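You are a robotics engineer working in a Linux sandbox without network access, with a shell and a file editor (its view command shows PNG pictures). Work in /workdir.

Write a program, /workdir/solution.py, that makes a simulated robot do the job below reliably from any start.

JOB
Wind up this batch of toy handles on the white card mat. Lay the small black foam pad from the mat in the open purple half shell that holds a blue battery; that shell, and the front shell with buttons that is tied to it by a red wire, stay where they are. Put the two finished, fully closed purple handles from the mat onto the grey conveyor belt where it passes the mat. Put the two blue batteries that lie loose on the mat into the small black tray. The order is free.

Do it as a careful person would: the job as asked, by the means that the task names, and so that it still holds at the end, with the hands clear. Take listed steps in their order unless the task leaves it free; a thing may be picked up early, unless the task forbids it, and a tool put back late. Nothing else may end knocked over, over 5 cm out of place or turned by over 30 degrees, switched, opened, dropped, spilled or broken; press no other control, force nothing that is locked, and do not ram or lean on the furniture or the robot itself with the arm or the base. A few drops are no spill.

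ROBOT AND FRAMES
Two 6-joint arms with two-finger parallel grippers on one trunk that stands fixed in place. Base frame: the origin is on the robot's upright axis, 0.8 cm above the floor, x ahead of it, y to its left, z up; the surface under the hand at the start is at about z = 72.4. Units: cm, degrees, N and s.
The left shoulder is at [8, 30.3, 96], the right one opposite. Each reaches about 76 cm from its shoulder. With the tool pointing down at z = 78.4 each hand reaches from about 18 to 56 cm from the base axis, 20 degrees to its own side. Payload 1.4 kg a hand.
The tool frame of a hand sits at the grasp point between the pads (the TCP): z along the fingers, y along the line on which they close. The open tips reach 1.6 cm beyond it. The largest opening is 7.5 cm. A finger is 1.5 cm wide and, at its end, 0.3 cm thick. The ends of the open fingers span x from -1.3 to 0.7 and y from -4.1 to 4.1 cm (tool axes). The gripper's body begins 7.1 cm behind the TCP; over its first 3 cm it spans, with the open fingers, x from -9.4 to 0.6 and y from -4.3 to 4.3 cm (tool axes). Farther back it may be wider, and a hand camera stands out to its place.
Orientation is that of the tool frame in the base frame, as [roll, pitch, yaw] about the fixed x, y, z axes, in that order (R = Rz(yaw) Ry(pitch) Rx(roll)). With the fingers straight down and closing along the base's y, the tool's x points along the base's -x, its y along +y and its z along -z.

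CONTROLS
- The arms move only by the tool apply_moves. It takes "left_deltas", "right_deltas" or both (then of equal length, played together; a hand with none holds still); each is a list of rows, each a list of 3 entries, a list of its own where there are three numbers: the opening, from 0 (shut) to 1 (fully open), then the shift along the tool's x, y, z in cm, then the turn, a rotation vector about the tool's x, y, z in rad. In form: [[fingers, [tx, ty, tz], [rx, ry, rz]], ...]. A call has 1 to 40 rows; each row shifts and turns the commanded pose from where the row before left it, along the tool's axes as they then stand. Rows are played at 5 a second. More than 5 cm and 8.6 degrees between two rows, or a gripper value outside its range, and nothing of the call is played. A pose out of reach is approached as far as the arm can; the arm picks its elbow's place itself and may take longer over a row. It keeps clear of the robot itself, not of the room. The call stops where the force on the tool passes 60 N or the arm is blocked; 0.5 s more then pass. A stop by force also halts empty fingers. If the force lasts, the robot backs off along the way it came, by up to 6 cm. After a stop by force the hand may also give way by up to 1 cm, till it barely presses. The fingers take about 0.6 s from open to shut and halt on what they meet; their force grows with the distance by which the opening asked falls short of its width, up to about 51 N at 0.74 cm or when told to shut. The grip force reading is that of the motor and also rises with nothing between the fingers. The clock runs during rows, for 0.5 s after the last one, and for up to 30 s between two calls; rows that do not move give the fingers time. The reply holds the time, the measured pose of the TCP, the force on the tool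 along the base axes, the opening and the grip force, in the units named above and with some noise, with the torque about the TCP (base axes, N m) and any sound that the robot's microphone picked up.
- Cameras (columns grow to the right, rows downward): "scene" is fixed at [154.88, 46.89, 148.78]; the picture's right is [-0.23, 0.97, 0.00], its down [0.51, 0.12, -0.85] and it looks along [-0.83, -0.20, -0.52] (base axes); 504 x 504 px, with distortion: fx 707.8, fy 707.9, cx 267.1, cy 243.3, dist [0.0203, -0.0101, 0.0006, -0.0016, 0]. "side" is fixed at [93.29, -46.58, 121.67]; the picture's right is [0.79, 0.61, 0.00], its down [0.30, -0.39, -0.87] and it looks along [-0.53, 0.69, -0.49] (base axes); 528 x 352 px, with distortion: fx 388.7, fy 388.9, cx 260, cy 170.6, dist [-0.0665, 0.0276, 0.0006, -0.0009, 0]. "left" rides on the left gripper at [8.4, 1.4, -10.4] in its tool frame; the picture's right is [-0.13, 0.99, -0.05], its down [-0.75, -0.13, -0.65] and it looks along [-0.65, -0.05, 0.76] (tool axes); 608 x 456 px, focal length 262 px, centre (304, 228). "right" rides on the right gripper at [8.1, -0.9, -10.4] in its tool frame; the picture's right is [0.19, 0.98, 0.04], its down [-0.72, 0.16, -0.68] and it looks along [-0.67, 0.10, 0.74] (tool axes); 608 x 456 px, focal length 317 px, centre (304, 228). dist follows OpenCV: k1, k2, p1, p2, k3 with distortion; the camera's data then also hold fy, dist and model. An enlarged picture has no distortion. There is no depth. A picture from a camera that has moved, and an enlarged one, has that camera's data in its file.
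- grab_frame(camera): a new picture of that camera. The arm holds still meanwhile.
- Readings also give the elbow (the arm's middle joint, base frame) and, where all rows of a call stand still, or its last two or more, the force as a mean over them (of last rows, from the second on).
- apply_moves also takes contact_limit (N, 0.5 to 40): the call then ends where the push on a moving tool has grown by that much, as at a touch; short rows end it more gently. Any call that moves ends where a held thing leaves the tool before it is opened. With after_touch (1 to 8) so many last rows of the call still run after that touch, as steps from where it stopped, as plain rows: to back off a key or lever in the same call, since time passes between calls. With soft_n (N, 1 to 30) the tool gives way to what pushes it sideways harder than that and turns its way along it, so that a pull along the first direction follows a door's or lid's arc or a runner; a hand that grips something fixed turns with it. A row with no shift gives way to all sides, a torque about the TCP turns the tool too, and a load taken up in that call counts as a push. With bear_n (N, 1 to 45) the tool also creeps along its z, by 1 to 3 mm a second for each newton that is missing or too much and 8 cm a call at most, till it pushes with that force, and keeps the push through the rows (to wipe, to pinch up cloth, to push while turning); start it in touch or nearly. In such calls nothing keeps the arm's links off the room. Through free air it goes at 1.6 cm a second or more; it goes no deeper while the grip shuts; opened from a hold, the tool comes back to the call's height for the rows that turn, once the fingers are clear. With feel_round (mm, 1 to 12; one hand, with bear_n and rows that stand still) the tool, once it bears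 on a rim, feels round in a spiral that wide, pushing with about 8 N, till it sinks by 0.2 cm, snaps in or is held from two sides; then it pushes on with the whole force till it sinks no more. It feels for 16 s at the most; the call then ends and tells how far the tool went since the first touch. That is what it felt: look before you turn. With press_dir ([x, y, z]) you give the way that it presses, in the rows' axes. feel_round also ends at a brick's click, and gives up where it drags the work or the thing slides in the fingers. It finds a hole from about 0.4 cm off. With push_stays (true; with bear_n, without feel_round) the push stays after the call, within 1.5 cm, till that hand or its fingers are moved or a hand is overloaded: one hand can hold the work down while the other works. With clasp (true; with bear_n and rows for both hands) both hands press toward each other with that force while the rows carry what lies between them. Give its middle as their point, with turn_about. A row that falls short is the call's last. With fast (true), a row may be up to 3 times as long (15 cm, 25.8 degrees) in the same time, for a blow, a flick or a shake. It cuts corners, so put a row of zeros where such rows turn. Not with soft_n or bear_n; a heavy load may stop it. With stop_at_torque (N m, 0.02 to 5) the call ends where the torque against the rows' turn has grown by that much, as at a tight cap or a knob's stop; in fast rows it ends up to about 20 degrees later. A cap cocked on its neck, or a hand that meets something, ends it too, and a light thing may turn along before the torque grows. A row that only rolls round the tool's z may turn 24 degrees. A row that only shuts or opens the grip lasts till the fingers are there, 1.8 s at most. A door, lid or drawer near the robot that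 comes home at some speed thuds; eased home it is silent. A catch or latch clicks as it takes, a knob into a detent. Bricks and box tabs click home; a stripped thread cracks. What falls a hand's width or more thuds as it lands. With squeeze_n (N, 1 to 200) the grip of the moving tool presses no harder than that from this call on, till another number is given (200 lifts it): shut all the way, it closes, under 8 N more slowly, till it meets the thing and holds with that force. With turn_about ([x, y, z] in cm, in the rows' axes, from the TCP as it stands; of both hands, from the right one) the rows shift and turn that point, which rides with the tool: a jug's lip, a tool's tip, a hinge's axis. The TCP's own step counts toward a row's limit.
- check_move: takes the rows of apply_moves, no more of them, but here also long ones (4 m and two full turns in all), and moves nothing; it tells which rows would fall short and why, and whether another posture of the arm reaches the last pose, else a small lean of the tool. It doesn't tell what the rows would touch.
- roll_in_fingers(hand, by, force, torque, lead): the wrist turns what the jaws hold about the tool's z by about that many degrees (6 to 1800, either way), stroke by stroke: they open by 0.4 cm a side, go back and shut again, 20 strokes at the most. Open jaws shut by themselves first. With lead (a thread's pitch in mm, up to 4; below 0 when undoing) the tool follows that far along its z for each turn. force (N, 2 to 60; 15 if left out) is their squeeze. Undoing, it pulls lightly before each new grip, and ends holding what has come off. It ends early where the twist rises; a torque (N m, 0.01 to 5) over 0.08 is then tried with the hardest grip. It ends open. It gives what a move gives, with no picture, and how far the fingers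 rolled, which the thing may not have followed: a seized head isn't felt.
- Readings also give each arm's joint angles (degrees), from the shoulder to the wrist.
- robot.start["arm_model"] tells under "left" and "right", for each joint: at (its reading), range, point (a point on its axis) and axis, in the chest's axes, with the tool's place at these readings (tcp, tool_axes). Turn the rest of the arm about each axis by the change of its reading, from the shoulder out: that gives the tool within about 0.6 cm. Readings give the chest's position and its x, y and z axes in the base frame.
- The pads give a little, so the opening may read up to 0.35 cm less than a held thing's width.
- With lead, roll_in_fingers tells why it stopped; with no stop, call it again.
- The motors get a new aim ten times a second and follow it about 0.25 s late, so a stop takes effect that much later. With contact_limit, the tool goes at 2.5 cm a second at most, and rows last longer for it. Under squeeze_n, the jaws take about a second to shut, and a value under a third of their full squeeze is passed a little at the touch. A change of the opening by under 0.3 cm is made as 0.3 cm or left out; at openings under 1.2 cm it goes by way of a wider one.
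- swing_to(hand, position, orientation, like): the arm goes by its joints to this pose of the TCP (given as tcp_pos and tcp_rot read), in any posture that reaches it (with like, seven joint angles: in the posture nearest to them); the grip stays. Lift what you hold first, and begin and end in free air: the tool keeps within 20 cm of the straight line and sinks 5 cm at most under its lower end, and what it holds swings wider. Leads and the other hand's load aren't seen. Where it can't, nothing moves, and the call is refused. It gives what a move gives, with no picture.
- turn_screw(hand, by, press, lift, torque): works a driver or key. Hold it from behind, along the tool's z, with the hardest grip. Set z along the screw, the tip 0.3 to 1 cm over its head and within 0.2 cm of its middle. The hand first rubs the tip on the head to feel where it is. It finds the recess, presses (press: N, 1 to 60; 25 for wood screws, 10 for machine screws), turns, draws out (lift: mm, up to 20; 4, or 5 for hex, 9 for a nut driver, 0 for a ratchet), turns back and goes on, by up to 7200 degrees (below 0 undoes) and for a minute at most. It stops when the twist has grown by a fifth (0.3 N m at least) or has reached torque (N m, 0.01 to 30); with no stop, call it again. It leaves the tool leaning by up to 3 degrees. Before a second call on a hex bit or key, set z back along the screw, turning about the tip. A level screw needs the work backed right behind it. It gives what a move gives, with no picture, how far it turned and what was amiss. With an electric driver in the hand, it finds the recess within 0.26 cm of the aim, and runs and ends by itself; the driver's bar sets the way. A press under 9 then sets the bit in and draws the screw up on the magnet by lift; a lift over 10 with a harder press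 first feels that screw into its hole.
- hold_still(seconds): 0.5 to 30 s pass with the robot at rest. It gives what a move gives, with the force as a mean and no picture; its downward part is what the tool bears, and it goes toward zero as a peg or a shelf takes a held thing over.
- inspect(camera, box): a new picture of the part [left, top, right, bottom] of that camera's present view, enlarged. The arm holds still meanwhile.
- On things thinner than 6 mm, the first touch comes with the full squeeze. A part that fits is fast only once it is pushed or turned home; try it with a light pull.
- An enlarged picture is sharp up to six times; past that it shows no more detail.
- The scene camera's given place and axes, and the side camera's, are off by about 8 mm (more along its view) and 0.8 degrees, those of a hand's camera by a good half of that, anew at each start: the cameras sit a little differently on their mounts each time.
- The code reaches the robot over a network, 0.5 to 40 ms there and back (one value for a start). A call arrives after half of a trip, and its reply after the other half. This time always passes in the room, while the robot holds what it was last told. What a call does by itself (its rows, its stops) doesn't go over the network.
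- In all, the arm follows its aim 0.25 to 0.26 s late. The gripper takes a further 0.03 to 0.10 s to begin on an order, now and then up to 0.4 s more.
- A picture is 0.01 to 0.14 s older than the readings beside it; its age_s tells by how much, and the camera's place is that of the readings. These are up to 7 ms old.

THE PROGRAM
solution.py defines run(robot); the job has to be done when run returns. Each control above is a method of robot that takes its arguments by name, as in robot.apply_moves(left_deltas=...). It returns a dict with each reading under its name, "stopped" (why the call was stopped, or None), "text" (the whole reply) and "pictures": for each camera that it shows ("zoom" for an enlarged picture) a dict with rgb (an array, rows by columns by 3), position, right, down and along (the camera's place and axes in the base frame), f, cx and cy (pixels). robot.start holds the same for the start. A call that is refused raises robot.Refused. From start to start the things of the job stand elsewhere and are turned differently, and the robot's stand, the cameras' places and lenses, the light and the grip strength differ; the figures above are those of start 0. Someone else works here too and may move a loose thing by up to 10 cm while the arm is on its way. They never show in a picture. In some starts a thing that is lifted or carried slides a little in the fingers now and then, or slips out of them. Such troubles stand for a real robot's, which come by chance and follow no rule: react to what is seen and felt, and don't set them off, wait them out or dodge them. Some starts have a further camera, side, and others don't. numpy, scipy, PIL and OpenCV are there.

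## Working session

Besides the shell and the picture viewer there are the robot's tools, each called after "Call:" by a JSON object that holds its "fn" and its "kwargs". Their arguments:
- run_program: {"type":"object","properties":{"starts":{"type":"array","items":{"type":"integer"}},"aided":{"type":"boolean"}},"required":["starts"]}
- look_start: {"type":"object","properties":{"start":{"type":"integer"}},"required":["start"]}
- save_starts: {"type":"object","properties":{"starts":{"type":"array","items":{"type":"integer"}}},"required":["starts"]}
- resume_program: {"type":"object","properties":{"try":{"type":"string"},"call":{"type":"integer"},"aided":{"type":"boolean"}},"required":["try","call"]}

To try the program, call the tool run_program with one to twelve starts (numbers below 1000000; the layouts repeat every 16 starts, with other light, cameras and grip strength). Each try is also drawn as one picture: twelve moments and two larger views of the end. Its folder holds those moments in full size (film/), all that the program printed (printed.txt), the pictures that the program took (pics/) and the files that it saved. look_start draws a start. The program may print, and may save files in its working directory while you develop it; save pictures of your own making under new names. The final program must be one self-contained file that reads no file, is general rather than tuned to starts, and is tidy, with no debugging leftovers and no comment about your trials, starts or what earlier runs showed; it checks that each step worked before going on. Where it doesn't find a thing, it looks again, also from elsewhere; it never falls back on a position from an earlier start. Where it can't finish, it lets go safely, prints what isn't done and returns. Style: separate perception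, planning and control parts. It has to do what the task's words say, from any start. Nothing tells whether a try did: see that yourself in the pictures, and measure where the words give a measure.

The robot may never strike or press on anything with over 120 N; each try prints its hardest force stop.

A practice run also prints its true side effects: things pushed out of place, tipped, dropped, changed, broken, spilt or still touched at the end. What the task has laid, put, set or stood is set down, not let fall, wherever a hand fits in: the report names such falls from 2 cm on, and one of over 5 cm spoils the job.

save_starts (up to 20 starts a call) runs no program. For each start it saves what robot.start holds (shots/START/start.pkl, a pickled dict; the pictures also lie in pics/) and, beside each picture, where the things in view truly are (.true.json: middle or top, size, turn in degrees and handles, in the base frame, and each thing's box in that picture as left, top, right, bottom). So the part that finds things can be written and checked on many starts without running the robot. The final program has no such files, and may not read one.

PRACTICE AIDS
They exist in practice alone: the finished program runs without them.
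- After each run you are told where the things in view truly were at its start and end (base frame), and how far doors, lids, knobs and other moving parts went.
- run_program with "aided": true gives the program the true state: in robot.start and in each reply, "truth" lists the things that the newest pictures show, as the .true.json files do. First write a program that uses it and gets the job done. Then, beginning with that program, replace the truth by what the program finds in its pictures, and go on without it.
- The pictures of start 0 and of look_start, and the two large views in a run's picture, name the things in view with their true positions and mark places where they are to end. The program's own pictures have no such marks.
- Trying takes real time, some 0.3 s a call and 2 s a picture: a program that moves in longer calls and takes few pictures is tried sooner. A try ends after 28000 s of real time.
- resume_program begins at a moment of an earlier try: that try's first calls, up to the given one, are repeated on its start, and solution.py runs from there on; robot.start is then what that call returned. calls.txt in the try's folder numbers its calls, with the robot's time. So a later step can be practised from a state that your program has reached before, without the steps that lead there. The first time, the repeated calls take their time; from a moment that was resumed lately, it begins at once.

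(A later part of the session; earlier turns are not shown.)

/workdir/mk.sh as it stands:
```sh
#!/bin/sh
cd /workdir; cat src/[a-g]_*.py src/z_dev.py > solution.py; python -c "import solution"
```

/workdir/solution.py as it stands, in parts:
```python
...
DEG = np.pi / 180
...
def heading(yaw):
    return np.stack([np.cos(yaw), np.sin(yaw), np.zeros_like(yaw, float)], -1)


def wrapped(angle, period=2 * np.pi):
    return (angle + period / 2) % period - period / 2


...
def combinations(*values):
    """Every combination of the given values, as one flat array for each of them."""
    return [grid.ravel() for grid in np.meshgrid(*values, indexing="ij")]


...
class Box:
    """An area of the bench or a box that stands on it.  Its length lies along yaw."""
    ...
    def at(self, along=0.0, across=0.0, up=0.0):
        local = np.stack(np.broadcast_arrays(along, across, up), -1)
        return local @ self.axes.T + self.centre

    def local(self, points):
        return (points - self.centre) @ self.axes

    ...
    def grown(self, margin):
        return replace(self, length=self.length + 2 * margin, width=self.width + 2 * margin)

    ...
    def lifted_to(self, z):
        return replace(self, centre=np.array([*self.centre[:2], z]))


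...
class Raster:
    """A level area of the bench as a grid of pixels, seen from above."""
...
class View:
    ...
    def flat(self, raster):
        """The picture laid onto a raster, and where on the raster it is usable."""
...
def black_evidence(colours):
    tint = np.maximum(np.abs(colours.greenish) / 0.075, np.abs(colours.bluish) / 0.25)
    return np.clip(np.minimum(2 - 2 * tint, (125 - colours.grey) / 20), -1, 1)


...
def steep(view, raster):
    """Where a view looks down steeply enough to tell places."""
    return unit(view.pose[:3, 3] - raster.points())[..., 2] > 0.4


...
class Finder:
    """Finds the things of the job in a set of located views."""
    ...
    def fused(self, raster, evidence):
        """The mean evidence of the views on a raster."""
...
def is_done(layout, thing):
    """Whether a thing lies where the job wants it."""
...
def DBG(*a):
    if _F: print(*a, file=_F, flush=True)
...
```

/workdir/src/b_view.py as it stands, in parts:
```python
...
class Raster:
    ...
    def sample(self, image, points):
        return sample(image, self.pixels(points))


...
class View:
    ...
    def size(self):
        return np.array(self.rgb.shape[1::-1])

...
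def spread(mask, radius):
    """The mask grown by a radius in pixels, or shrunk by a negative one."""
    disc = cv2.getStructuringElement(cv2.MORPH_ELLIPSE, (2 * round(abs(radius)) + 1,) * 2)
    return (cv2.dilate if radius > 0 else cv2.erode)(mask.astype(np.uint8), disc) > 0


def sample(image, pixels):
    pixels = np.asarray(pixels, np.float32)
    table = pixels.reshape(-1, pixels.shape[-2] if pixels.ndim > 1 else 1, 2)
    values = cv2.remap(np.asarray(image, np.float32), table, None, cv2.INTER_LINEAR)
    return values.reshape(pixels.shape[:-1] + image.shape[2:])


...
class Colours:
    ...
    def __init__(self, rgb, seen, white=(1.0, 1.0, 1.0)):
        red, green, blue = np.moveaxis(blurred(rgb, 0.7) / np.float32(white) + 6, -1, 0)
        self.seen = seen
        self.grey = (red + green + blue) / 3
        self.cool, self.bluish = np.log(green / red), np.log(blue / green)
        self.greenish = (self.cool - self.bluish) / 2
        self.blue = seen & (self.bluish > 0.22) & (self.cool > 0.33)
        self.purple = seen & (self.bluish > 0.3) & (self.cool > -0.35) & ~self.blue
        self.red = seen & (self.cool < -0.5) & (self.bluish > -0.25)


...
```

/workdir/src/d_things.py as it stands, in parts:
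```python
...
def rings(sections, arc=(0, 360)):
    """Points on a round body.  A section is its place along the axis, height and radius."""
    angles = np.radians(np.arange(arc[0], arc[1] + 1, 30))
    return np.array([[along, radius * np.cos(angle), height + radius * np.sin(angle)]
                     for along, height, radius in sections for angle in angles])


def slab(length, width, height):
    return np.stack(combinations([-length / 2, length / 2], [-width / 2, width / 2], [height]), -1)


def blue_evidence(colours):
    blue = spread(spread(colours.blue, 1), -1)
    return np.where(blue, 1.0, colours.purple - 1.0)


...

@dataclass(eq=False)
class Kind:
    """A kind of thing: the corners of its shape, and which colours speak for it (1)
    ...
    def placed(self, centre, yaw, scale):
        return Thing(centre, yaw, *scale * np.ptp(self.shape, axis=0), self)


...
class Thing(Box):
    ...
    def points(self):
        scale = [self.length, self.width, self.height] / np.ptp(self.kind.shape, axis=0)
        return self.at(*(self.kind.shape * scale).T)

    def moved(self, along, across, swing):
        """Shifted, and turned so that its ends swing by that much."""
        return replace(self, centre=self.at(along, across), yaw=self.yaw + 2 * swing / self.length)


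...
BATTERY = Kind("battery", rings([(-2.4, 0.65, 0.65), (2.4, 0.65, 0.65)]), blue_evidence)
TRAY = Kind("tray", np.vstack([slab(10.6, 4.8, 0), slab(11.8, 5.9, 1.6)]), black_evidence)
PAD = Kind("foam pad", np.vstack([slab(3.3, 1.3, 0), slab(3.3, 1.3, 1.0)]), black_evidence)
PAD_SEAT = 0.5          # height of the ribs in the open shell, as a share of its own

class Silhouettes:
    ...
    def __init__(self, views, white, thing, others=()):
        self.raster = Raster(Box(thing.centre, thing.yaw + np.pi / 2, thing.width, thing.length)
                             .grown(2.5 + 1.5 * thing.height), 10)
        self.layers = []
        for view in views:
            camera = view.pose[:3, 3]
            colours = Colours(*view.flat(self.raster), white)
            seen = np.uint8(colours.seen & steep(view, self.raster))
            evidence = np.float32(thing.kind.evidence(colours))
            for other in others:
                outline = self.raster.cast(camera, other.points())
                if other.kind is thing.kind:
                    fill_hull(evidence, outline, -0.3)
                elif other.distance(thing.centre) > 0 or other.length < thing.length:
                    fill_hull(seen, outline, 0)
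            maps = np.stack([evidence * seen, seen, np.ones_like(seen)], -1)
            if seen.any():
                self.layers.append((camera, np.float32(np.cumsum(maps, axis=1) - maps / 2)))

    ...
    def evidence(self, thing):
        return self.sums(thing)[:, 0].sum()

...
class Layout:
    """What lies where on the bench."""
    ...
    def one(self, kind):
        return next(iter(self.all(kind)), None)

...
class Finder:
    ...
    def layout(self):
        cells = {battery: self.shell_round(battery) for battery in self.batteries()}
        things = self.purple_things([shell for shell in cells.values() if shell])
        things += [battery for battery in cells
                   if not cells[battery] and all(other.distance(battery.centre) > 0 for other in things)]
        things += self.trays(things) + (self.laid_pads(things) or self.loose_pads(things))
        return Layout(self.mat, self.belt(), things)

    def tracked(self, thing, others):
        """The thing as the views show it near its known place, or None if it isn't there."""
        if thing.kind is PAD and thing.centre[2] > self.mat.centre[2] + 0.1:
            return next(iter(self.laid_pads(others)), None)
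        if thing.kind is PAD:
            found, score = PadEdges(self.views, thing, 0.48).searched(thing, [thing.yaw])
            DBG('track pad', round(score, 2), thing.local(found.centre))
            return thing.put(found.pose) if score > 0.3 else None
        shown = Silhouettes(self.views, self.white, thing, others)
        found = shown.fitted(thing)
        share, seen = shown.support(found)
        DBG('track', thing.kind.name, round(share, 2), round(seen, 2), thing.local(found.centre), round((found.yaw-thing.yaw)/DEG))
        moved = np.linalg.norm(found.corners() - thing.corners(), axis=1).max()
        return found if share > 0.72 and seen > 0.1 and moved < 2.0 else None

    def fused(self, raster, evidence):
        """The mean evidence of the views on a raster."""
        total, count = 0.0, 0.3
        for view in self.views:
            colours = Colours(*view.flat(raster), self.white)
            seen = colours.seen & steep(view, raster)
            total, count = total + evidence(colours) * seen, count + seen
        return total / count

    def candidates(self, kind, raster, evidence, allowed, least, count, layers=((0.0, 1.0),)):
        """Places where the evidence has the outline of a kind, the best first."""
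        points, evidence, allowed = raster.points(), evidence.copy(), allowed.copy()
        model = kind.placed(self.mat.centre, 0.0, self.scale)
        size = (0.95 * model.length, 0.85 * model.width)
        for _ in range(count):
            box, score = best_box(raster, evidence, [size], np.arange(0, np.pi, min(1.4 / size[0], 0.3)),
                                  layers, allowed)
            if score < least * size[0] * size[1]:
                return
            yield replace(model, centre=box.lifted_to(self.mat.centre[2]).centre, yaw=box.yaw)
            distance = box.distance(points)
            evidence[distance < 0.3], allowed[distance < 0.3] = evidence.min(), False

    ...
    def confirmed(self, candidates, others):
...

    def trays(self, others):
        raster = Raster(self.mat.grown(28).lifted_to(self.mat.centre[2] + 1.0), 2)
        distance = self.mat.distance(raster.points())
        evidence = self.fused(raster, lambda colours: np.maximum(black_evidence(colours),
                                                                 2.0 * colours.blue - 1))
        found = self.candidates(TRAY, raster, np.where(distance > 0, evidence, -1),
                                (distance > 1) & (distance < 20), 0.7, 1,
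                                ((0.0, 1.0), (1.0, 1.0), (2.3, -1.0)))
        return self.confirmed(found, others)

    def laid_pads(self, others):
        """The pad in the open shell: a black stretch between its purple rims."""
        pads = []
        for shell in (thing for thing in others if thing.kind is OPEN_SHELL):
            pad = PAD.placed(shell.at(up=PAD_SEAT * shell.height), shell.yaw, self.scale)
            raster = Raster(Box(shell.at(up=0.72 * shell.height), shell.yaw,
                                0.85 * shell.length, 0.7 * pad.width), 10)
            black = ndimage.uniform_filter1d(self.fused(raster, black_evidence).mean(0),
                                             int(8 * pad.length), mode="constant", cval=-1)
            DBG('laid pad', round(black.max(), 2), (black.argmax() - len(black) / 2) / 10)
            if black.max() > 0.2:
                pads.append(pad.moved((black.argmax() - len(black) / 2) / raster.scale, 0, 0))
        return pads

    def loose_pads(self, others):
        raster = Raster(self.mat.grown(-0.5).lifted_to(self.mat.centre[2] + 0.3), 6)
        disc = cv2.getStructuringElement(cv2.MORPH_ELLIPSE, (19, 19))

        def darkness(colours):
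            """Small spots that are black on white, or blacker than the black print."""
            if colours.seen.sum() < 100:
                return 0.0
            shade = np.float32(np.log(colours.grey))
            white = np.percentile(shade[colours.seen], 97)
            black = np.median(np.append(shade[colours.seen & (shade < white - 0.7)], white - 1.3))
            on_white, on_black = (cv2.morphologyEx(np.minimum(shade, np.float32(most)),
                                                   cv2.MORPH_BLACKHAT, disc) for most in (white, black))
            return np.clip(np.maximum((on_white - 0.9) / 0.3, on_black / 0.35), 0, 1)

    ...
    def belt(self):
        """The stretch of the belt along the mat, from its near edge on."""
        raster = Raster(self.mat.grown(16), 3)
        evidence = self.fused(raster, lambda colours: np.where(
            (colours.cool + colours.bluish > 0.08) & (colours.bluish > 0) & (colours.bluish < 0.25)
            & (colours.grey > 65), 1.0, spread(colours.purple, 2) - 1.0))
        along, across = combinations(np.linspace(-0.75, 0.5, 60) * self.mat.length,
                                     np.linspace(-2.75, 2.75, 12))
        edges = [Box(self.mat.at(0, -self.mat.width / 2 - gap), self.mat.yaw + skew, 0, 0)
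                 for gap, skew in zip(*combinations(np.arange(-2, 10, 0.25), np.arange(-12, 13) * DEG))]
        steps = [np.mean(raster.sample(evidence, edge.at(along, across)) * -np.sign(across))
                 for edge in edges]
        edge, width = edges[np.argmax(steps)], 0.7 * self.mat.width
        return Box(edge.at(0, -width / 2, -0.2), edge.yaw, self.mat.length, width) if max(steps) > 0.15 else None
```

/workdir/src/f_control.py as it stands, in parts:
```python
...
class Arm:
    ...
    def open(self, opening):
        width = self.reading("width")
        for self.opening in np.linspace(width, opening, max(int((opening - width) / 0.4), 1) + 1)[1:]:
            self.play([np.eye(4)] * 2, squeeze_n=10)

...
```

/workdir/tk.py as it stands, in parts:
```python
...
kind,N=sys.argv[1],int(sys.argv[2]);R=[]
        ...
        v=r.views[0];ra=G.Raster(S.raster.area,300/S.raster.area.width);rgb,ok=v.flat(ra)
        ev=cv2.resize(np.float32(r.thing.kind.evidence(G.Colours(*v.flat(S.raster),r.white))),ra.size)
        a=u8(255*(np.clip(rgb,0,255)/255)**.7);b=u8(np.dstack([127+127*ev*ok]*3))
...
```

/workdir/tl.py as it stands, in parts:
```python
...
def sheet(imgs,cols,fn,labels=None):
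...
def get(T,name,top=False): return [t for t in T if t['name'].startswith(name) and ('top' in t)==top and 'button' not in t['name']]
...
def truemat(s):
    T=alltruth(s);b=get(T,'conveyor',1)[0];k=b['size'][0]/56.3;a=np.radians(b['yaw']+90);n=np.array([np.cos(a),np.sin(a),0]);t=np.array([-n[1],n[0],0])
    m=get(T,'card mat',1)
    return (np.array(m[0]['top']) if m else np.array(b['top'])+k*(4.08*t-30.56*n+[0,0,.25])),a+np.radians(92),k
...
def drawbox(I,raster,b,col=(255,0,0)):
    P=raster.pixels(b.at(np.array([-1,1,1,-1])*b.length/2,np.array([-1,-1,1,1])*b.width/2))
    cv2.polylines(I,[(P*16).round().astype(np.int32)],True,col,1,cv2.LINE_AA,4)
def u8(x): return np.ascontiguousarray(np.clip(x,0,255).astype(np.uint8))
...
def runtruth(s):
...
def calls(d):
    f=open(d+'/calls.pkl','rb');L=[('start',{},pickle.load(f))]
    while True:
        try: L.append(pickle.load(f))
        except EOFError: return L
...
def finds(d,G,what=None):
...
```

View /workdir/view/s1.png

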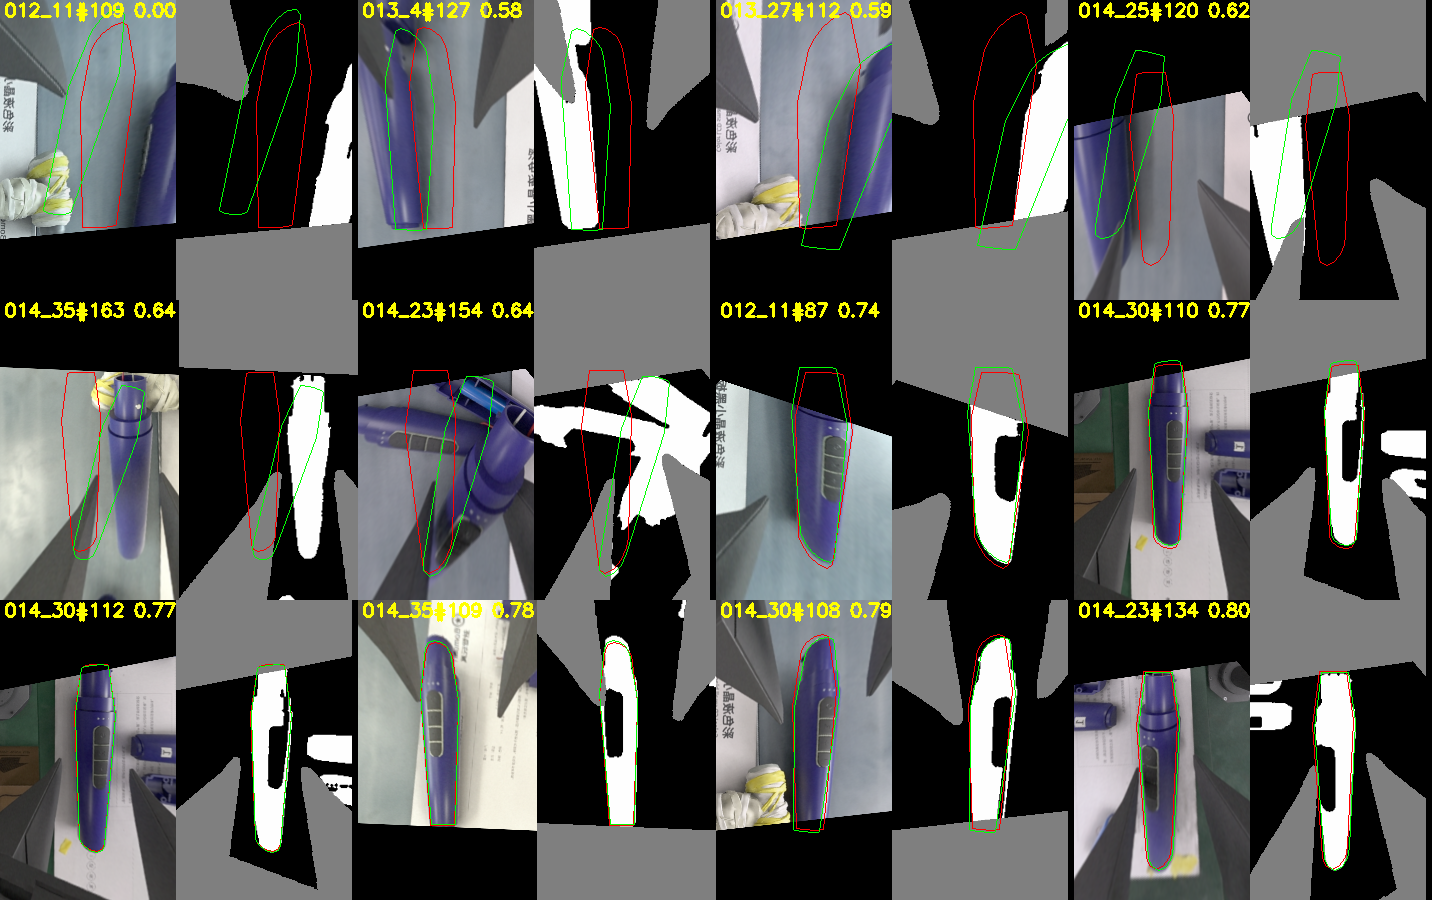

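View /workdir/view/s.png

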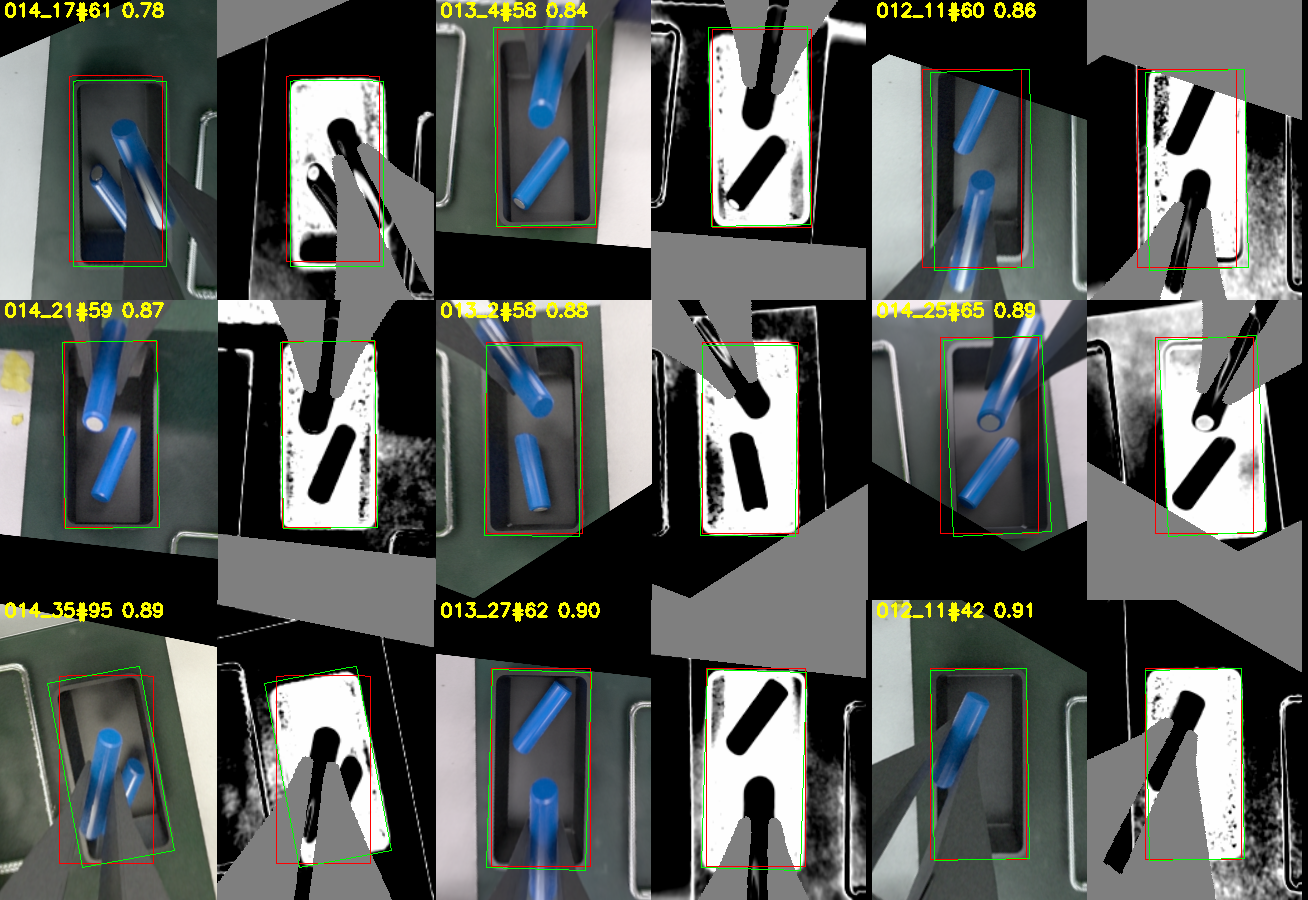

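```bash
cd /workdir && export OMP_NUM_THREADS=1 OPENBLAS_NUM_THREADS=1; python - <<'E'
from tl import *
import solution as G, collections
D=collections.defaultdict(list)
for s in range(16):
    T=runtruth(s);c,y,k=truemat(s);M=G.Box(c,y,0,0)
    for t in T:
        p=M.local(np.array(t.get('centre',t.get('top'))))/k
        if abs(p[0])<48 and -38<p[1]<30 and 'button' not in t['name']: D[t['name']+('^' if 'top' in t else '')].append([*p,G.wrapped(t.get('yaw',0)-np.degrees(y),360),*(np.array((list(t.get('size',[]))+[0,0,0])[:3])/k)])
for n,v in D.items():
    v=np.array(v);print(n,len(v),'min',v.min(0)[:4].round(1),'max',v.max(0)[:4].round(1),'size',np.median(v,0)[4:].round(1))
print(np.array(D['padded hammer'])[:,[0,1,3]].round(1).tolist())
ims=[]
for d,i in(('014_start35',2),('014_start24',1)):
    r=list(finds('runs/'+d,G,'layout'))[i];F=G.Finder(r,r.views)
    ra=G.Raster(G.Box(r.mat.at(-8,0,1),r.mat.yaw,88,56),8)
    tot=0;cnt=1e-3
    for v in r.views:
        rgb,ok=v.flat(ra);ok=ok&G.steep(v,ra);tot=tot+rgb*ok[...,None];cnt=cnt+ok
    ev=F.fused(ra,lambda c:np.maximum(G.black_evidence(c),2.*c.blue-1))
    a=u8(255*(tot/cnt[...,None]/255)**.7);b=u8(np.dstack([127+127*ev]*3))
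    for t in r.things:
        if t.kind is G.TRAY: drawbox(b,ra,t)
    ims+=[a,b]
sheet(ims,2,'view/s.png')
E
```

```text
foam pad 16 min [   8.6   -4.5    0.5 -134. ] max [  9.   -4.2   0.6 -85. ] size [0. 0. 0.]
toy handle number one 16 min [  -3.    -0.7    0.6 -174. ] max [  -2.5   -0.5    0.8 -173. ] size [ 3.6 16.4  1.8]
finished handle number twelve 16 min [ -16.8  -13.4    1.5 -110. ] max [-6.7 14.6  1.7 98. ] size [ 3.6 17.2  3.5]
conveyor belt^ 16 min [ -5.5 -30.5  -0.3 178. ] max [ -5.1 -30.3  -0.2 178. ] size [56.3 26.3  0. ]
finished handle number fourteen 16 min [-17.9 -13.4   1.5 -96. ] max [-9.5 12.9  1.7 97. ] size [ 3.6 17.2  3.5]
spare battery 32 min [ -22.1   -8.4    0.6 -171. ] max [-11.6   6.7   0.7 169. ] size [1.3 4.8 1.3]
small parts tray^ 16 min [ -33.   -2.    0. -179.] max [-28.9  12.4   0.1 179. ] size [ 4.7 10.6  0. ]
small parts tray 15 min [ -33.    -2.     0.6 -179. ] max [-28.9  12.4   0.8 179. ] size [ 6.  11.9  1.7]
crumpled wad of tape 44 min [ -23.8   10.7    0.  -110. ] max [ 26.4  14.6   4.9 140. ] size [2.5 1.4 0.2]
card mat^ 15 min [   0.    -0.1   -0.1 -180. ] max [  0.4   0.1   0.  179. ] size [46.  29.1  0. ]
battery 15 min [  -2.8   -1.8    1.  -174. ] max [  -2.3   -1.6    1.1 -173. ] size [1.3 4.8 1.3]
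battery lead 14 min [  -5.     1.9    0.8 -134. ] max [ -4.5   2.    1.  -85. ] size [0. 0. 0.]
flat strip of tape 23 min [   2.8   10.9    0.  -150. ] max [ 23.8  14.9   0.1 163. ] size [1.5 0.8 0.1]
spare back shell 32 min [ -47.7    0.1    0.6 -180. ] max [-42.8   5.5   0.8 178. ] size [ 3.6 16.4  1.8]
wire tool rest 16 min [ -37.4   -3.1    2.1 -180. ] max [-36.   -1.8   2.5 179. ] size [ 5.  13.8  5.1]
padded hammer 13 min [ 18.   -5.5   1.4 -92. ] max [ 18.4  -5.    1.6 -92. ] size [26.5  7.5  3. ]
front shell 13 min [  -7.1   -0.3    1.  -178. ] max [  -6.6   -0.1    1.1 -177. ] size [ 3.6 17.2  2.1]
foam tray 2 min [  36.8   -2.3    2.2 -179. ] max [  37.1   -2.1    2.2 -179. ] size [23.2 32.6  4.7]
[[18.0, -5.0, -92.0], [18.0, -5.0, -92.0], [18.0, -5.4, -92.0], [18.2, -5.4, -92.0], [18.1, -5.1, -92.0], [18.2, -5.1, -92.0], [18.2, -5.3, -92.0], [18.1, -5.1, -92.0], [18.4, -5.5, -92.0], [18.2, -5.3, -92.0], [18.3, -5.4, -92.0], [18.4, -5.3, -92.0], [18.0, -5.4, -92.0]]
```

View /workdir/view/s.png

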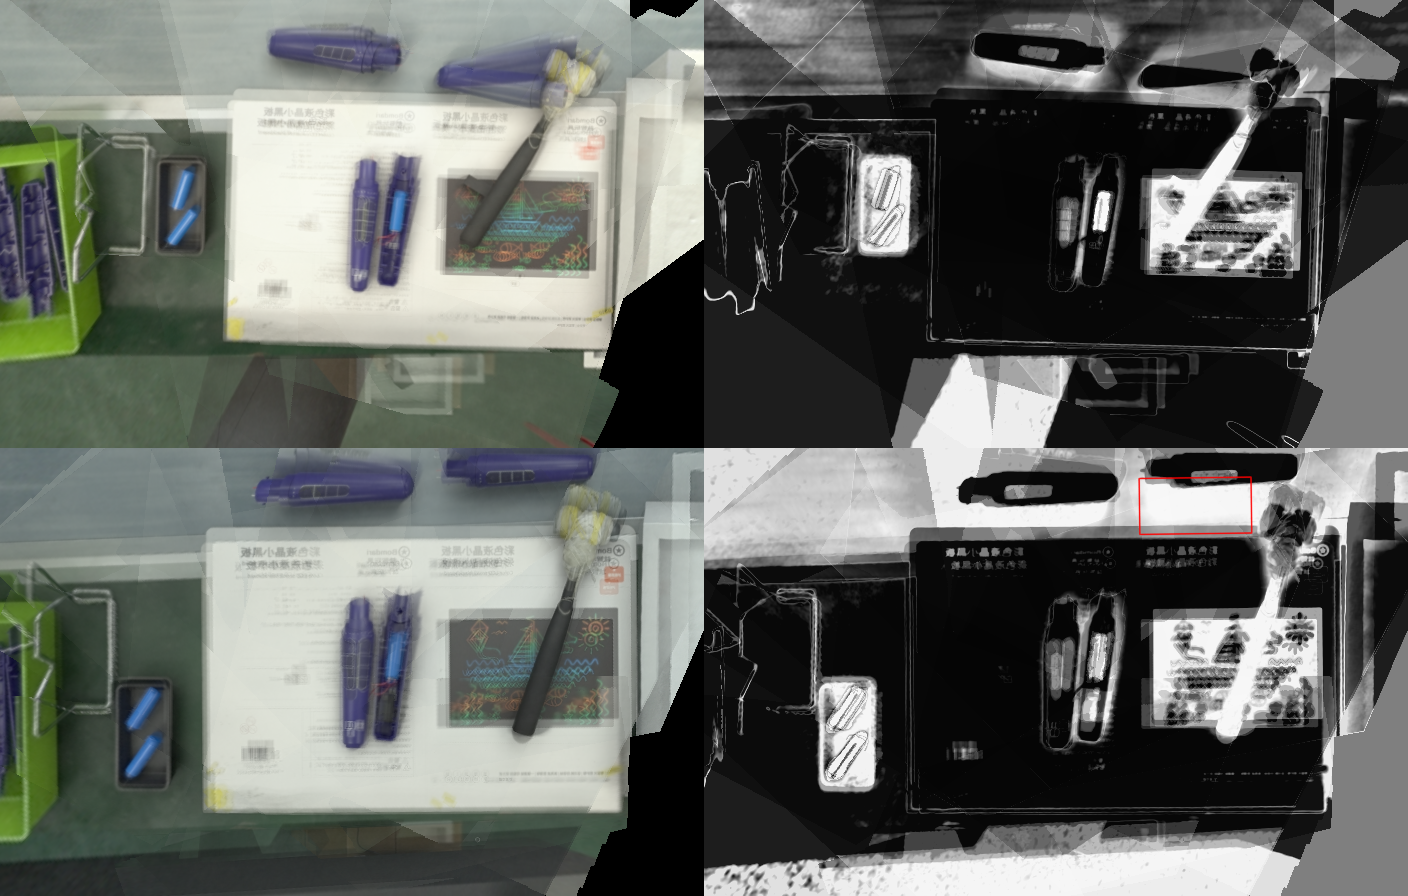

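```bash
cd /workdir && export OMP_NUM_THREADS=1 OPENBLAS_NUM_THREADS=1 && cat > mv.py <<'E'
# mv.py PATS: non-job things that moved in aided runs, and job things that moved before being gripped
import sys;from tl import *
for pat in sys.argv[1:]:
  for d in sorted(glob.glob(f'runs/{pat}*')):
    L=calls(d);K={};o=[];R=L[0][2];multi=set()
    for n,(a,k,r) in enumerate(L):
        N=[t['name']+str('top' in t) for t in r.get('truth') or []];multi|={x for x in N if N.count(x)>1}
    first=min(n for n,(a,k,r) in enumerate(L) if k.get('squeeze_n'))
    for n,(a,k,r) in enumerate(L):
        for t in r.get('truth') or []:
            key=t['name']+str('top' in t)
            if 'button' in key or 'tape' in key or 'lead' in key or 'top' in t: continue
            job=any(x in key for x in('finished','foam pad','spare battery'))
            if key in multi and not 'spare battery' in key or job and n>first: continue
            p=np.array(t['centre']);y=t.get('yaw',0)
            if key in multi:
                S=K.setdefault(key,[])
                if not any(np.linalg.norm(p-q)<.8 for q in S):
                    S.append(p)
                    if len(S)>2: o.append(f"#{n} {t['name']} new {p}")
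                continue
            q,z=K.setdefault(key,(p,y))
            if np.linalg.norm(p-q)>.8 or abs((y-z+180)%360-180)>4: o.append(f"#{n} {t['name']} {np.linalg.norm(p-q):.1f}cm {(y-z+180)%360-180:.0f}deg");K[key]=(p,y)
    print(d[5:],'; '.join(o[:6]))
E
python mv.py 008 009 01
```

```text
008_start0 
009_start0 Traceback (most recent call last):
  File "/workdir/mv.py", line 5, in <module>
    L=calls(d);K={};o=[];R=L[0][2];multi=set()
  File "/workdir/tl.py", line 63, in calls
    f=open(d+'/calls.pkl','rb');L=[('start',{},pickle.load(f))]
FileNotFoundError: [Errno 2] No such file or directory: 'runs/010_start0/calls.pkl'
```

```bash
cd /workdir && python mv.py 011 012 013 014; df -h . | tail -1; du -sh runs
```

```text
/dev/vda        252G  4.9G   77G   7% /
2.9G	runsTraceback (most recent call last):
  File "/workdir/mv.py", line 5, in <module>
    L=calls(d);K={};o=[];R=L[0][2];multi=set()
  File "/workdir/tl.py", line 63, in calls
    f=open(d+'/calls.pkl','rb');L=[('start',{},pickle.load(f))]
FileNotFoundError: [Errno 2] No such file or directory: 'runs/011_start0/calls.pkl'
```

```bash
cd /workdir && python mv.py 012 013 014
```

```text
012_start0 
012_start11 
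013_start13 
013_start2 
013_start27 
013_start4 
014_start17 
014_start21 
014_start22 
014_start23 #58 small parts tray 4.6cm -2deg; #138 toy handle number one 19.6cm 27deg; #138 front shell 26.7cm 7deg; #155 toy handle number one 0.4cm -9deg; #155 battery 19.8cm 18deg; #210 toy handle number one 0.2cm 11deg
014_start24 
014_start25 
014_start30 
014_start35 #152 padded hammer 4.3cm 15deg; #154 padded hammer 1.8cm 10deg; #157 padded hammer 0.8cm 6deg
```

```bash
cd /workdir && export OMP_NUM_THREADS=1 OPENBLAS_NUM_THREADS=1 && python - <<'E'
from tl import *
import solution as G
ims=[]
for d in('014_start35','014_start24','014_start23','014_start30','012_start11','013_start2'):
    r=next(finds('runs/'+d,G,'layout'));F=G.Finder(r,r.views);k=F.scale
    ra=G.Raster(G.Box(r.mat.at(17*k,-2*k,2.2*k),r.mat.yaw,24*k,44*k),10/k)
    tot=0;cnt=1e-3
    for v in r.views:
        rgb,ok=v.flat(ra);ok=ok&G.steep(v,ra);tot=tot+rgb*ok[...,None];cnt=cnt+ok
    ev=F.fused(ra,G.black_evidence);ye=F.fused(ra,lambda c:(c.bluish<-.3)&(c.cool>-.25)&(c.cool<.1))
    a=u8(255*(tot/cnt[...,None]/255)**.7);b=u8(np.dstack([255*ye,127+127*ev,127+127*ev]))
    ims+=[a,b]
sheet(ims,6,'view/s.png')
E
```

```text
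(no output)
```

View /workdir/view/s.png

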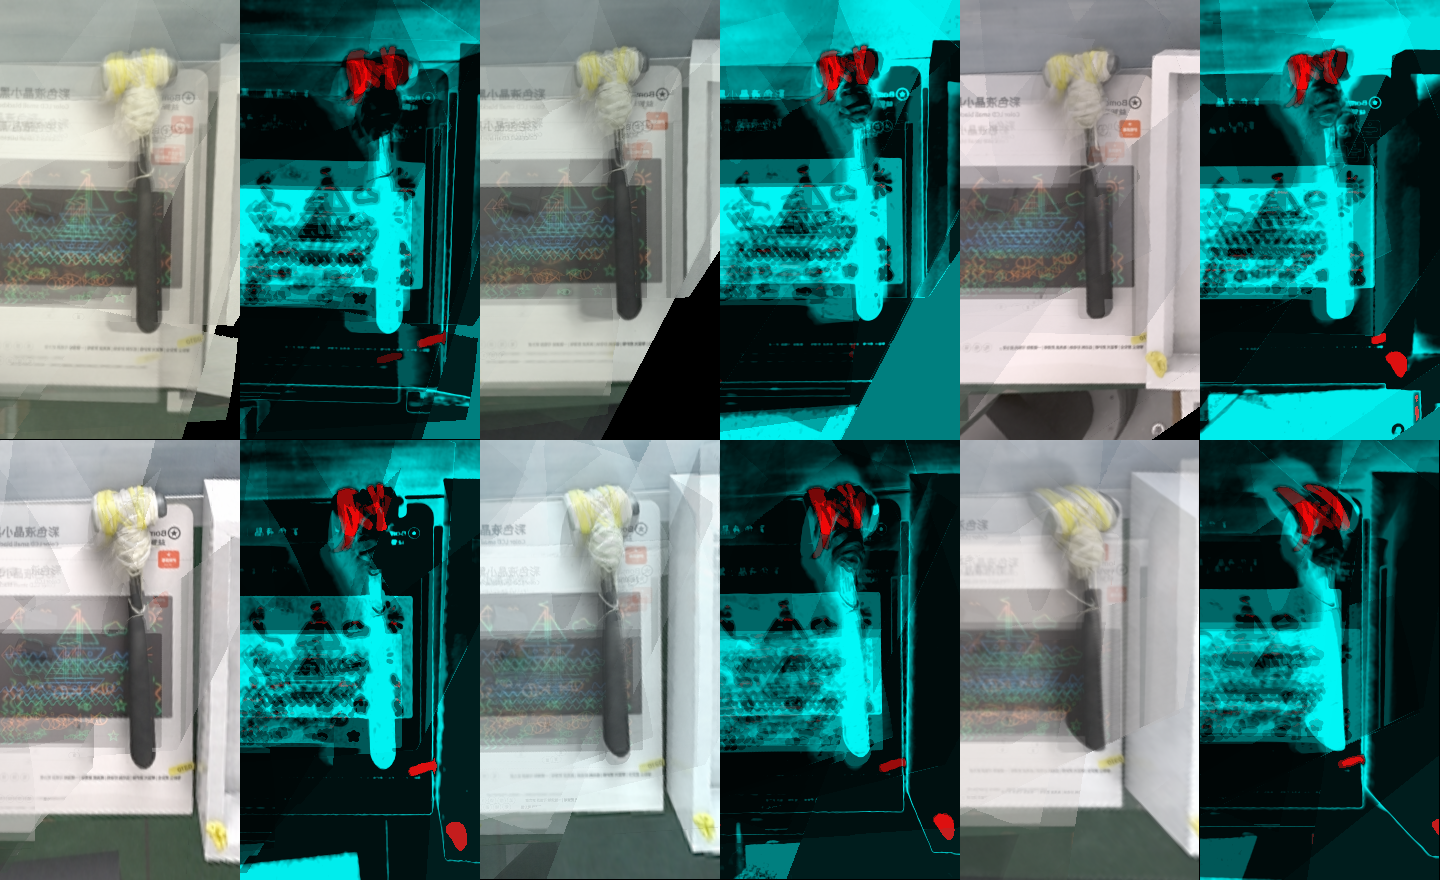

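```bash
cd /workdir && export OMP_NUM_THREADS=1 OPENBLAS_NUM_THREADS=1 && python - <<'E'
from tl import *
L=calls('runs/014_start24')
print([(n,t['centre'],t['yaw']) for n,(a,k,r) in enumerate(L) for t in r.get('truth') or [] if 'hammer' in t['name']][:2],[(t['centre'],t['yaw']) for t in runtruth(8) if 'hammer' in t['name']])
E
grep -v "sight\| open " runs/014_start24/dbg.txt | cut -c1-110 | sed -n '/@13.0/,/LAYOUT/p' | sed -n '8,18p'
python - <<'E'
def sub(fn,a,b):
    s=open(fn).read();assert s.count(a)==1,(fn,a,s.count(a));open(fn,'w').write(s.replace(a,b))
sub('mv.py',"    first=min(","    for t in runtruth(int(d.split('start')[1])%16):\n        if 'centre' in t and t['name']+'False' not in multi and 'spare' not in t['name'] and t['name']!='battery': K.setdefault(t['name']+'False',(np.array(t['centre']),t.get('yaw',0)))\n    first=min(")
s=open('mv.py').read().replace("np.linalg.norm(p-q)","np.linalg.norm((p-q)[:2])");open('mv.py','w').write(s)
E
python mv.py 012 013 014
```

```text
[(107, [46.0, 41.1, 83.9], 23.0), (108, [46.0, 41.1, 83.9], 23.0)] [([45.1, 44.1, 83.9], 1.0)]
  #103 l p0.4 [28.02  8.21 86.15] err [0.01 0.01 0.07] Fz 1.9 w 5.16 pl 0.81 sag 0.28
  #104 l p0.4 [28.28  8.26 85.28] err [0.05 0.01 0.04] Fz 0.7 w 5.16 pl 0.81 sag 0.26
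  #105 shut w 3.58 31.3 [28.24  8.27 85.25]
  #106 l p0.8 [28.13  8.44 88.78] err [ 0.06 -0.14  0.06] Fz -3.4 w 3.58 pl 0.81 sag 0.23
  #107 l p2.0 [65.23 37.24 88.75] err [-0.18 -0.12  0.09] Fz -0.5 w 3.58 pl 0.81 sag 0.18
  #109 l p0.8 [65.23 37.24 86.95] err [-0.17 -0.07 -0.01] Fz 1.3 w 3.58 pl 0.81 sag 0.18
  #111 l p0.4 [65.1  37.33 86.29] err [-0.01  0.06  0.08] Fz 0.2 w 3.58 pl 0.81 sag 0.14
  #112 l p0.4 [65.17 37.29 85.62] err [-0.1  -0.03  0.1 ] Fz -0.2 w 3.58 pl 0.81 sag 0.09
  #113 l p0.4 [65.23 37.24 84.95] err [0.06 0.07 0.21] Fz 0.2 w 3.58 pl 0.8 sag -0.02
  #117 l p0.4 [63.11 37.19 89.95] err [ 0.26  0.02 -0.47] Fz -1.4 w 4.78 pl 0.81 sag 0.22
track handle 1.0 0.91 [0.05 0.21 0.  ] 0
012_start0 
012_start11 
013_start13 
013_start2 
013_start27 
013_start4 
014_start17 
014_start21 #102 padded hammer 1.1cm 9deg
014_start22 
014_start23 #58 small parts tray 4.6cm -2deg; #138 toy handle number one 19.6cm 27deg; #138 front shell 26.7cm 7deg; #155 toy handle number one 0.4cm -9deg; #155 battery 19.8cm 18deg; #210 toy handle number one 0.2cm 11deg
014_start24 #107 padded hammer 3.1cm 22deg
014_start25 
014_start30 
014_start35 #152 padded hammer 4.2cm 15deg; #154 padded hammer 1.8cm 10deg; #157 padded hammer 0.8cm 6deg
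```

```bash
cd /workdir && export OMP_NUM_THREADS=1 OPENBLAS_NUM_THREADS=1 && cat > ed.py <<'E'
def sub(fn,a,b):
    fn='/workdir/src/'+fn if not fn.startswith('/') else fn
    s=open(fn).read();assert s.count(a)==1,(fn,a[:60],s.count(a));open(fn,'w').write(s.replace(a,b))
def block(fn,a,z,b):
    "replace from a up to (not including) z"
    fn='/workdir/src/'+fn;s=open(fn).read();assert s.count(a)==1,(fn,a,s.count(a));i=s.index(a);j=s.index(z,i+1) if z else len(s);open(fn,'w').write(s[:i]+b+s[j:])
E
python - <<'E'
from ed import *
sub('b_view.py','''        self.red = seen & (self.cool < -0.5) & (self.bluish > -0.25)
''','''        self.yellow = seen & (self.bluish < -0.3) & (self.cool > -0.25) & (self.cool < 0.1)
''')
block('d_things.py','def blue_evidence','@dataclass(eq=False)\nclass Kind','''def blue_evidence(colours, scale):
    """Glare on a battery is white, so what lies between blue parts counts a little."""
    closed = [spread(spread(colours.blue, radius), -radius) for radius in (1, 0.55 * scale)]
    return np.select(closed, [1.0, 0.3], colours.purple - 1.0)


def purple_evidence(colours, _):
    body = ndimage.binary_fill_holes(spread(spread(colours.purple, 1), -1))
    return np.where(body, 1.0, colours.blue - 1.0)


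def black_evidence(colours, _):
    tint = np.maximum(np.abs(colours.greenish) / 0.075, np.abs(colours.bluish) / 0.25)
    return np.clip(np.minimum(2 - 2 * tint, (125 - colours.grey) / 20), -1, 1)


def tray_evidence(colours, scale):
    return np.where(colours.blue, 0.5, black_evidence(colours, scale))


def belt_evidence(colours, scale):
    grey = ((colours.cool + colours.bluish > 0.08) & (colours.bluish > 0) & (colours.bluish < 0.25)
            & (colours.grey > 65))
    return np.where(grey, 1.0, spread(colours.purple, 0.7 * scale) - 1.0)


''')
sub('d_things.py','''slab(11.8, 5.9, 1.6)]), black_evidence)''','''slab(11.8, 5.9, 1.6)]), tray_evidence)''')
sub('d_things.py','''PAD_SEAT = 0.5 ''','''HAMMER_HEAD = Kind("hammer's head", rings([(-4.0, 1.9, 1.9), (4.0, 1.9, 1.9)]), None)
HAMMER_SHAFT = Kind("hammer's shaft", rings([(-11.5, 1.7, 1.7), (11.5, 1.7, 1.7)]), None)
PAD_SEAT = 0.5 ''')
sub('d_things.py','thing.kind.evidence(colours))','thing.kind.evidence(colours, self.raster.scale))')
sub('d_things.py','total + evidence(colours) * seen','total + evidence(colours, raster.scale) * seen')
sub('d_things.py','def darkness(colours):','def darkness(colours, _):')
sub('d_things.py','share > 0.72 and seen > 0.1','share > 0.62 and seen > 0.1')
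sub('d_things.py','''        things += self.trays(things) + (self.laid_pads(things) or self.loose_pads(things))
        return Layout(self.mat, self.belt(), things)
''','''        things += self.trays(things) + self.hammer_parts()
        things += self.laid_pads(things) or self.loose_pads(things)
        return Layout(self.mat, self.belt(), things)
''')
block('d_things.py','    def trays(self','    def laid_pads','''    def trays(self, others):
        """The black box that stands out from its surroundings on this side of the belt."""
        raster = Raster(self.mat.grown(30).lifted_to(self.mat.centre[2] + 1.0), 2)
        bench = Box(self.mat.at(-0.5 * self.mat.length, 2.0), self.mat.yaw, 44, self.mat.width)
        found = self.candidates(TRAY, raster, self.fused(raster, tray_evidence),
                                bench.distance(raster.points()) < 0, 0.7, 1,
                                ((0.0, 1.0), (1.0, 1.0), (2.3, -1.0)))
        return self.confirmed(found, others)

    def hammer_parts(self):
        """The hammer is in the way: a head with yellow tape, and a black shaft on the mat."""
        raster = Raster(self.mat.grown(12).lifted_to(self.mat.centre[2] + 2.2 * self.scale), 3)
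        distance = self.mat.distance(raster.points())
        yellow = self.fused(raster, lambda colours, _: colours.yellow)
        black = np.where(distance < 0, self.fused(raster, black_evidence), -1)
        yaws, reaches = np.arange(0, 360, 2) * DEG, self.scale * np.arange(9, 24)[:, None]
        for head in self.candidates(HAMMER_HEAD, raster, yellow, distance < 8, 0.03, 3):
            shafts = raster.sample(black, head.centre + heading(yaws)[:, None] * reaches).mean(1)
            yaw = yaws[shafts.argmax()]
            DBG('hammer', round(shafts.max(), 2))
            if shafts.max() > 0.3:
                return [replace(head, yaw=yaw + np.pi / 2),
                        HAMMER_SHAFT.placed(head.centre, yaw, self.scale).moved(13 * self.scale, 0, 0)]
        return []

''')
block('d_things.py','''        evidence = self.fused(raster, lambda colours: np.where(
            (colours.cool''','        along, across = combinations(np.linspace(-0.75','''        evidence = self.fused(raster, belt_evidence)
''')
sub('d_things.py','''            if score < least * size[0] * size[1]:
''','''            DBG('cand', kind.name, round(score / size[0] / size[1], 2)) if kind in (TRAY, HAMMER_HEAD) else None
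            if score < least * size[0] * size[1]:
''')
sub('/workdir/tk.py','r.white))),ra.size)','r.white),10)),ra.size)')
E
./mk.sh; cat > t27.py <<'E'
# re-run Finder.layout on first and last recorded surveys
import sys,time;from tl import *
import solution as G
msg=[];G.DBG=lambda *a: msg.append(f"{a[-2][:2]}{a[-1]}") if a[0] in('cand','hammer') else None
for pat in sys.argv[1:]:
  for d in sorted(glob.glob(f'runs/{pat}*')):
    R=[]
    for r in finds(d,G,'layout'): R=R[:1]+[r]
    for r in R:
        msg.clear();L=G.Finder(r,r.views).layout();h=L.one(G.HAMMER_HEAD);k=L.mat.width/G.MAT_WIDTH
        print(d[5:].replace('start',''),r.n,''.join(t.kind.name[0]+('*' if t.kind in G.WANTED and G.is_done(L,t) else '') for t in L.things if t.kind.evidence),h and f"{(L.mat.local(h.centre)[:2]/k).round(1)}{round(G.wrapped(h.yaw-L.mat.yaw,np.pi)/G.DEG)}",*msg,'' if L.belt else 'NO BELT',flush=True)
E
(python t27.py 012 013 014_start1 > /tmp/a.txt &  python t27.py '014_start[23]' > /tmp/b.txt; wait); cat /tmp/a.txt /tmp/b.txt
```

```text
012_0 29 hhfobbtf [ 17.  -17.1]-7 tr1.61 ha0.3 ha0.9300000071525574 
012_0 201 h*h*fob*b*tf* [ 17.3 -17.1]-3 tr1.1 ha0.32 ha0.8700000047683716 
012_11 31 hhfobbtf [ 16.5 -16.5]-7 tr1.59 ha0.24 ha0.949999988079071 
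012_11 223 h*h*fob*b*tf* [ 16.5 -16.5]-5 tr1.22 ha0.25 ha0.949999988079071 
013_13 32 hhfobbtf [ 18.1 -17.4]0 tr1.39 ha0.35 ha-0.05999999865889549 ha0.32 ha0.9200000166893005 
013_13 206 h*h*fob*b*tf* [ 17.8 -17.4]-2 tr1.01 ha0.36 ha0.0 ha0.34 ha0.8899999856948853 
013_2 31 hhfobbtf [ 16.5 -17.1]-6 tr1.53 ha0.34 ha0.9399999976158142 
013_2 198 h*h*fob*b*tf* [ 16.5 -17.1]-6 tr1.05 ha0.36 ha0.9100000262260437 
013_27 32 hhfobbtf [ 17.4 -16.5]-3 tr1.47 ha0.33 ha0.9300000071525574 
013_27 230 h*h*fob*b*tf* [ 16.8 -16.5]-5 tr0.91 ha0.32 ha0.9300000071525574 
013_4 29 hhfobbbtf [ 17.4 -16.5]-3 tr1.65 ha0.28 ha0.9100000262260437 
013_4 232 h*h*fob*b*btf* [ 17.4 -16.5]-3 tr1.35 ha0.3 ha0.9200000166893005 
014_17 31 hhfobbtf [ 17.  -17.2]-5 tr1.63 ha0.32 ha0.9200000166893005 
014_17 156 h*h*fob*b*tf* [ 17.  -17.2]-5 tr1.28 ha0.31 ha0.9200000166893005 
014_21 29 hhfobbtf [ 17.3 -17.1]-6 tr1.75 ha0.31 ha0.9399999976158142 
014_21 155 h*h*fob*b*tf* [ 19.  -17.5]6 tr1.34 ha0.32 ha0.9399999976158142 
014_22 32 hhfobbtf [ 18.4 -16.9]-5 tr1.59 ha0.45 ha0.20000000298023224 ha0.32 ha0.8600000143051147 
014_22 331 hhfob*b*btf* [ 18.7 -16.9]-5 tr1.17 ha0.53 ha0.18000000715255737 ha0.36 ha0.9200000166893005 
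014_23 31 hhfobbbtf [ 16.9 -17. ]-6 tr1.64 ha0.3 ha0.8999999761581421 
014_23 507 h*h*fob*bbt [ 16.9 -17.3]-6 tr1.4 ha0.32 ha0.8700000047683716 
014_24 35 hhfobbtf [ 17.8 -17.2]-6 tr1.62 ha0.31 ha0.9200000166893005 
014_24 410 h*h*fob*b*tf* [ 19.  -17.5]14 tr1.16 ha0.31 ha0.8999999761581421 
014_25 31 hhfobbtf [ 17.5 -16.7]-6 tr1.7 ha0.35 ha0.9200000166893005 
014_25 187 h*h*fob*b*tf* [ 17.2 -17. ]-6 tr1.35 ha0.37 ha0.9300000071525574 
014_30 31 hhfobbtf [ 17.1 -16.5]-6 tr1.61 ha0.32 ha0.9100000262260437 
014_30 334 h*h*fobbtf* [ 17.1 -16.2]-6 tr1.63 ha0.33 ha0.9200000166893005 
014_35 35 hhfobbtf [ 19.2 -16.8]-1 tr1.36 ha0.33 ha0.9100000262260437 
014_35 508 h*h*fob*b*tf [ 19.2 -21. ]25 tr0.97 ha0.24 ha-0.05000000074505806 ha0.2 ha0.5699999928474426 
```

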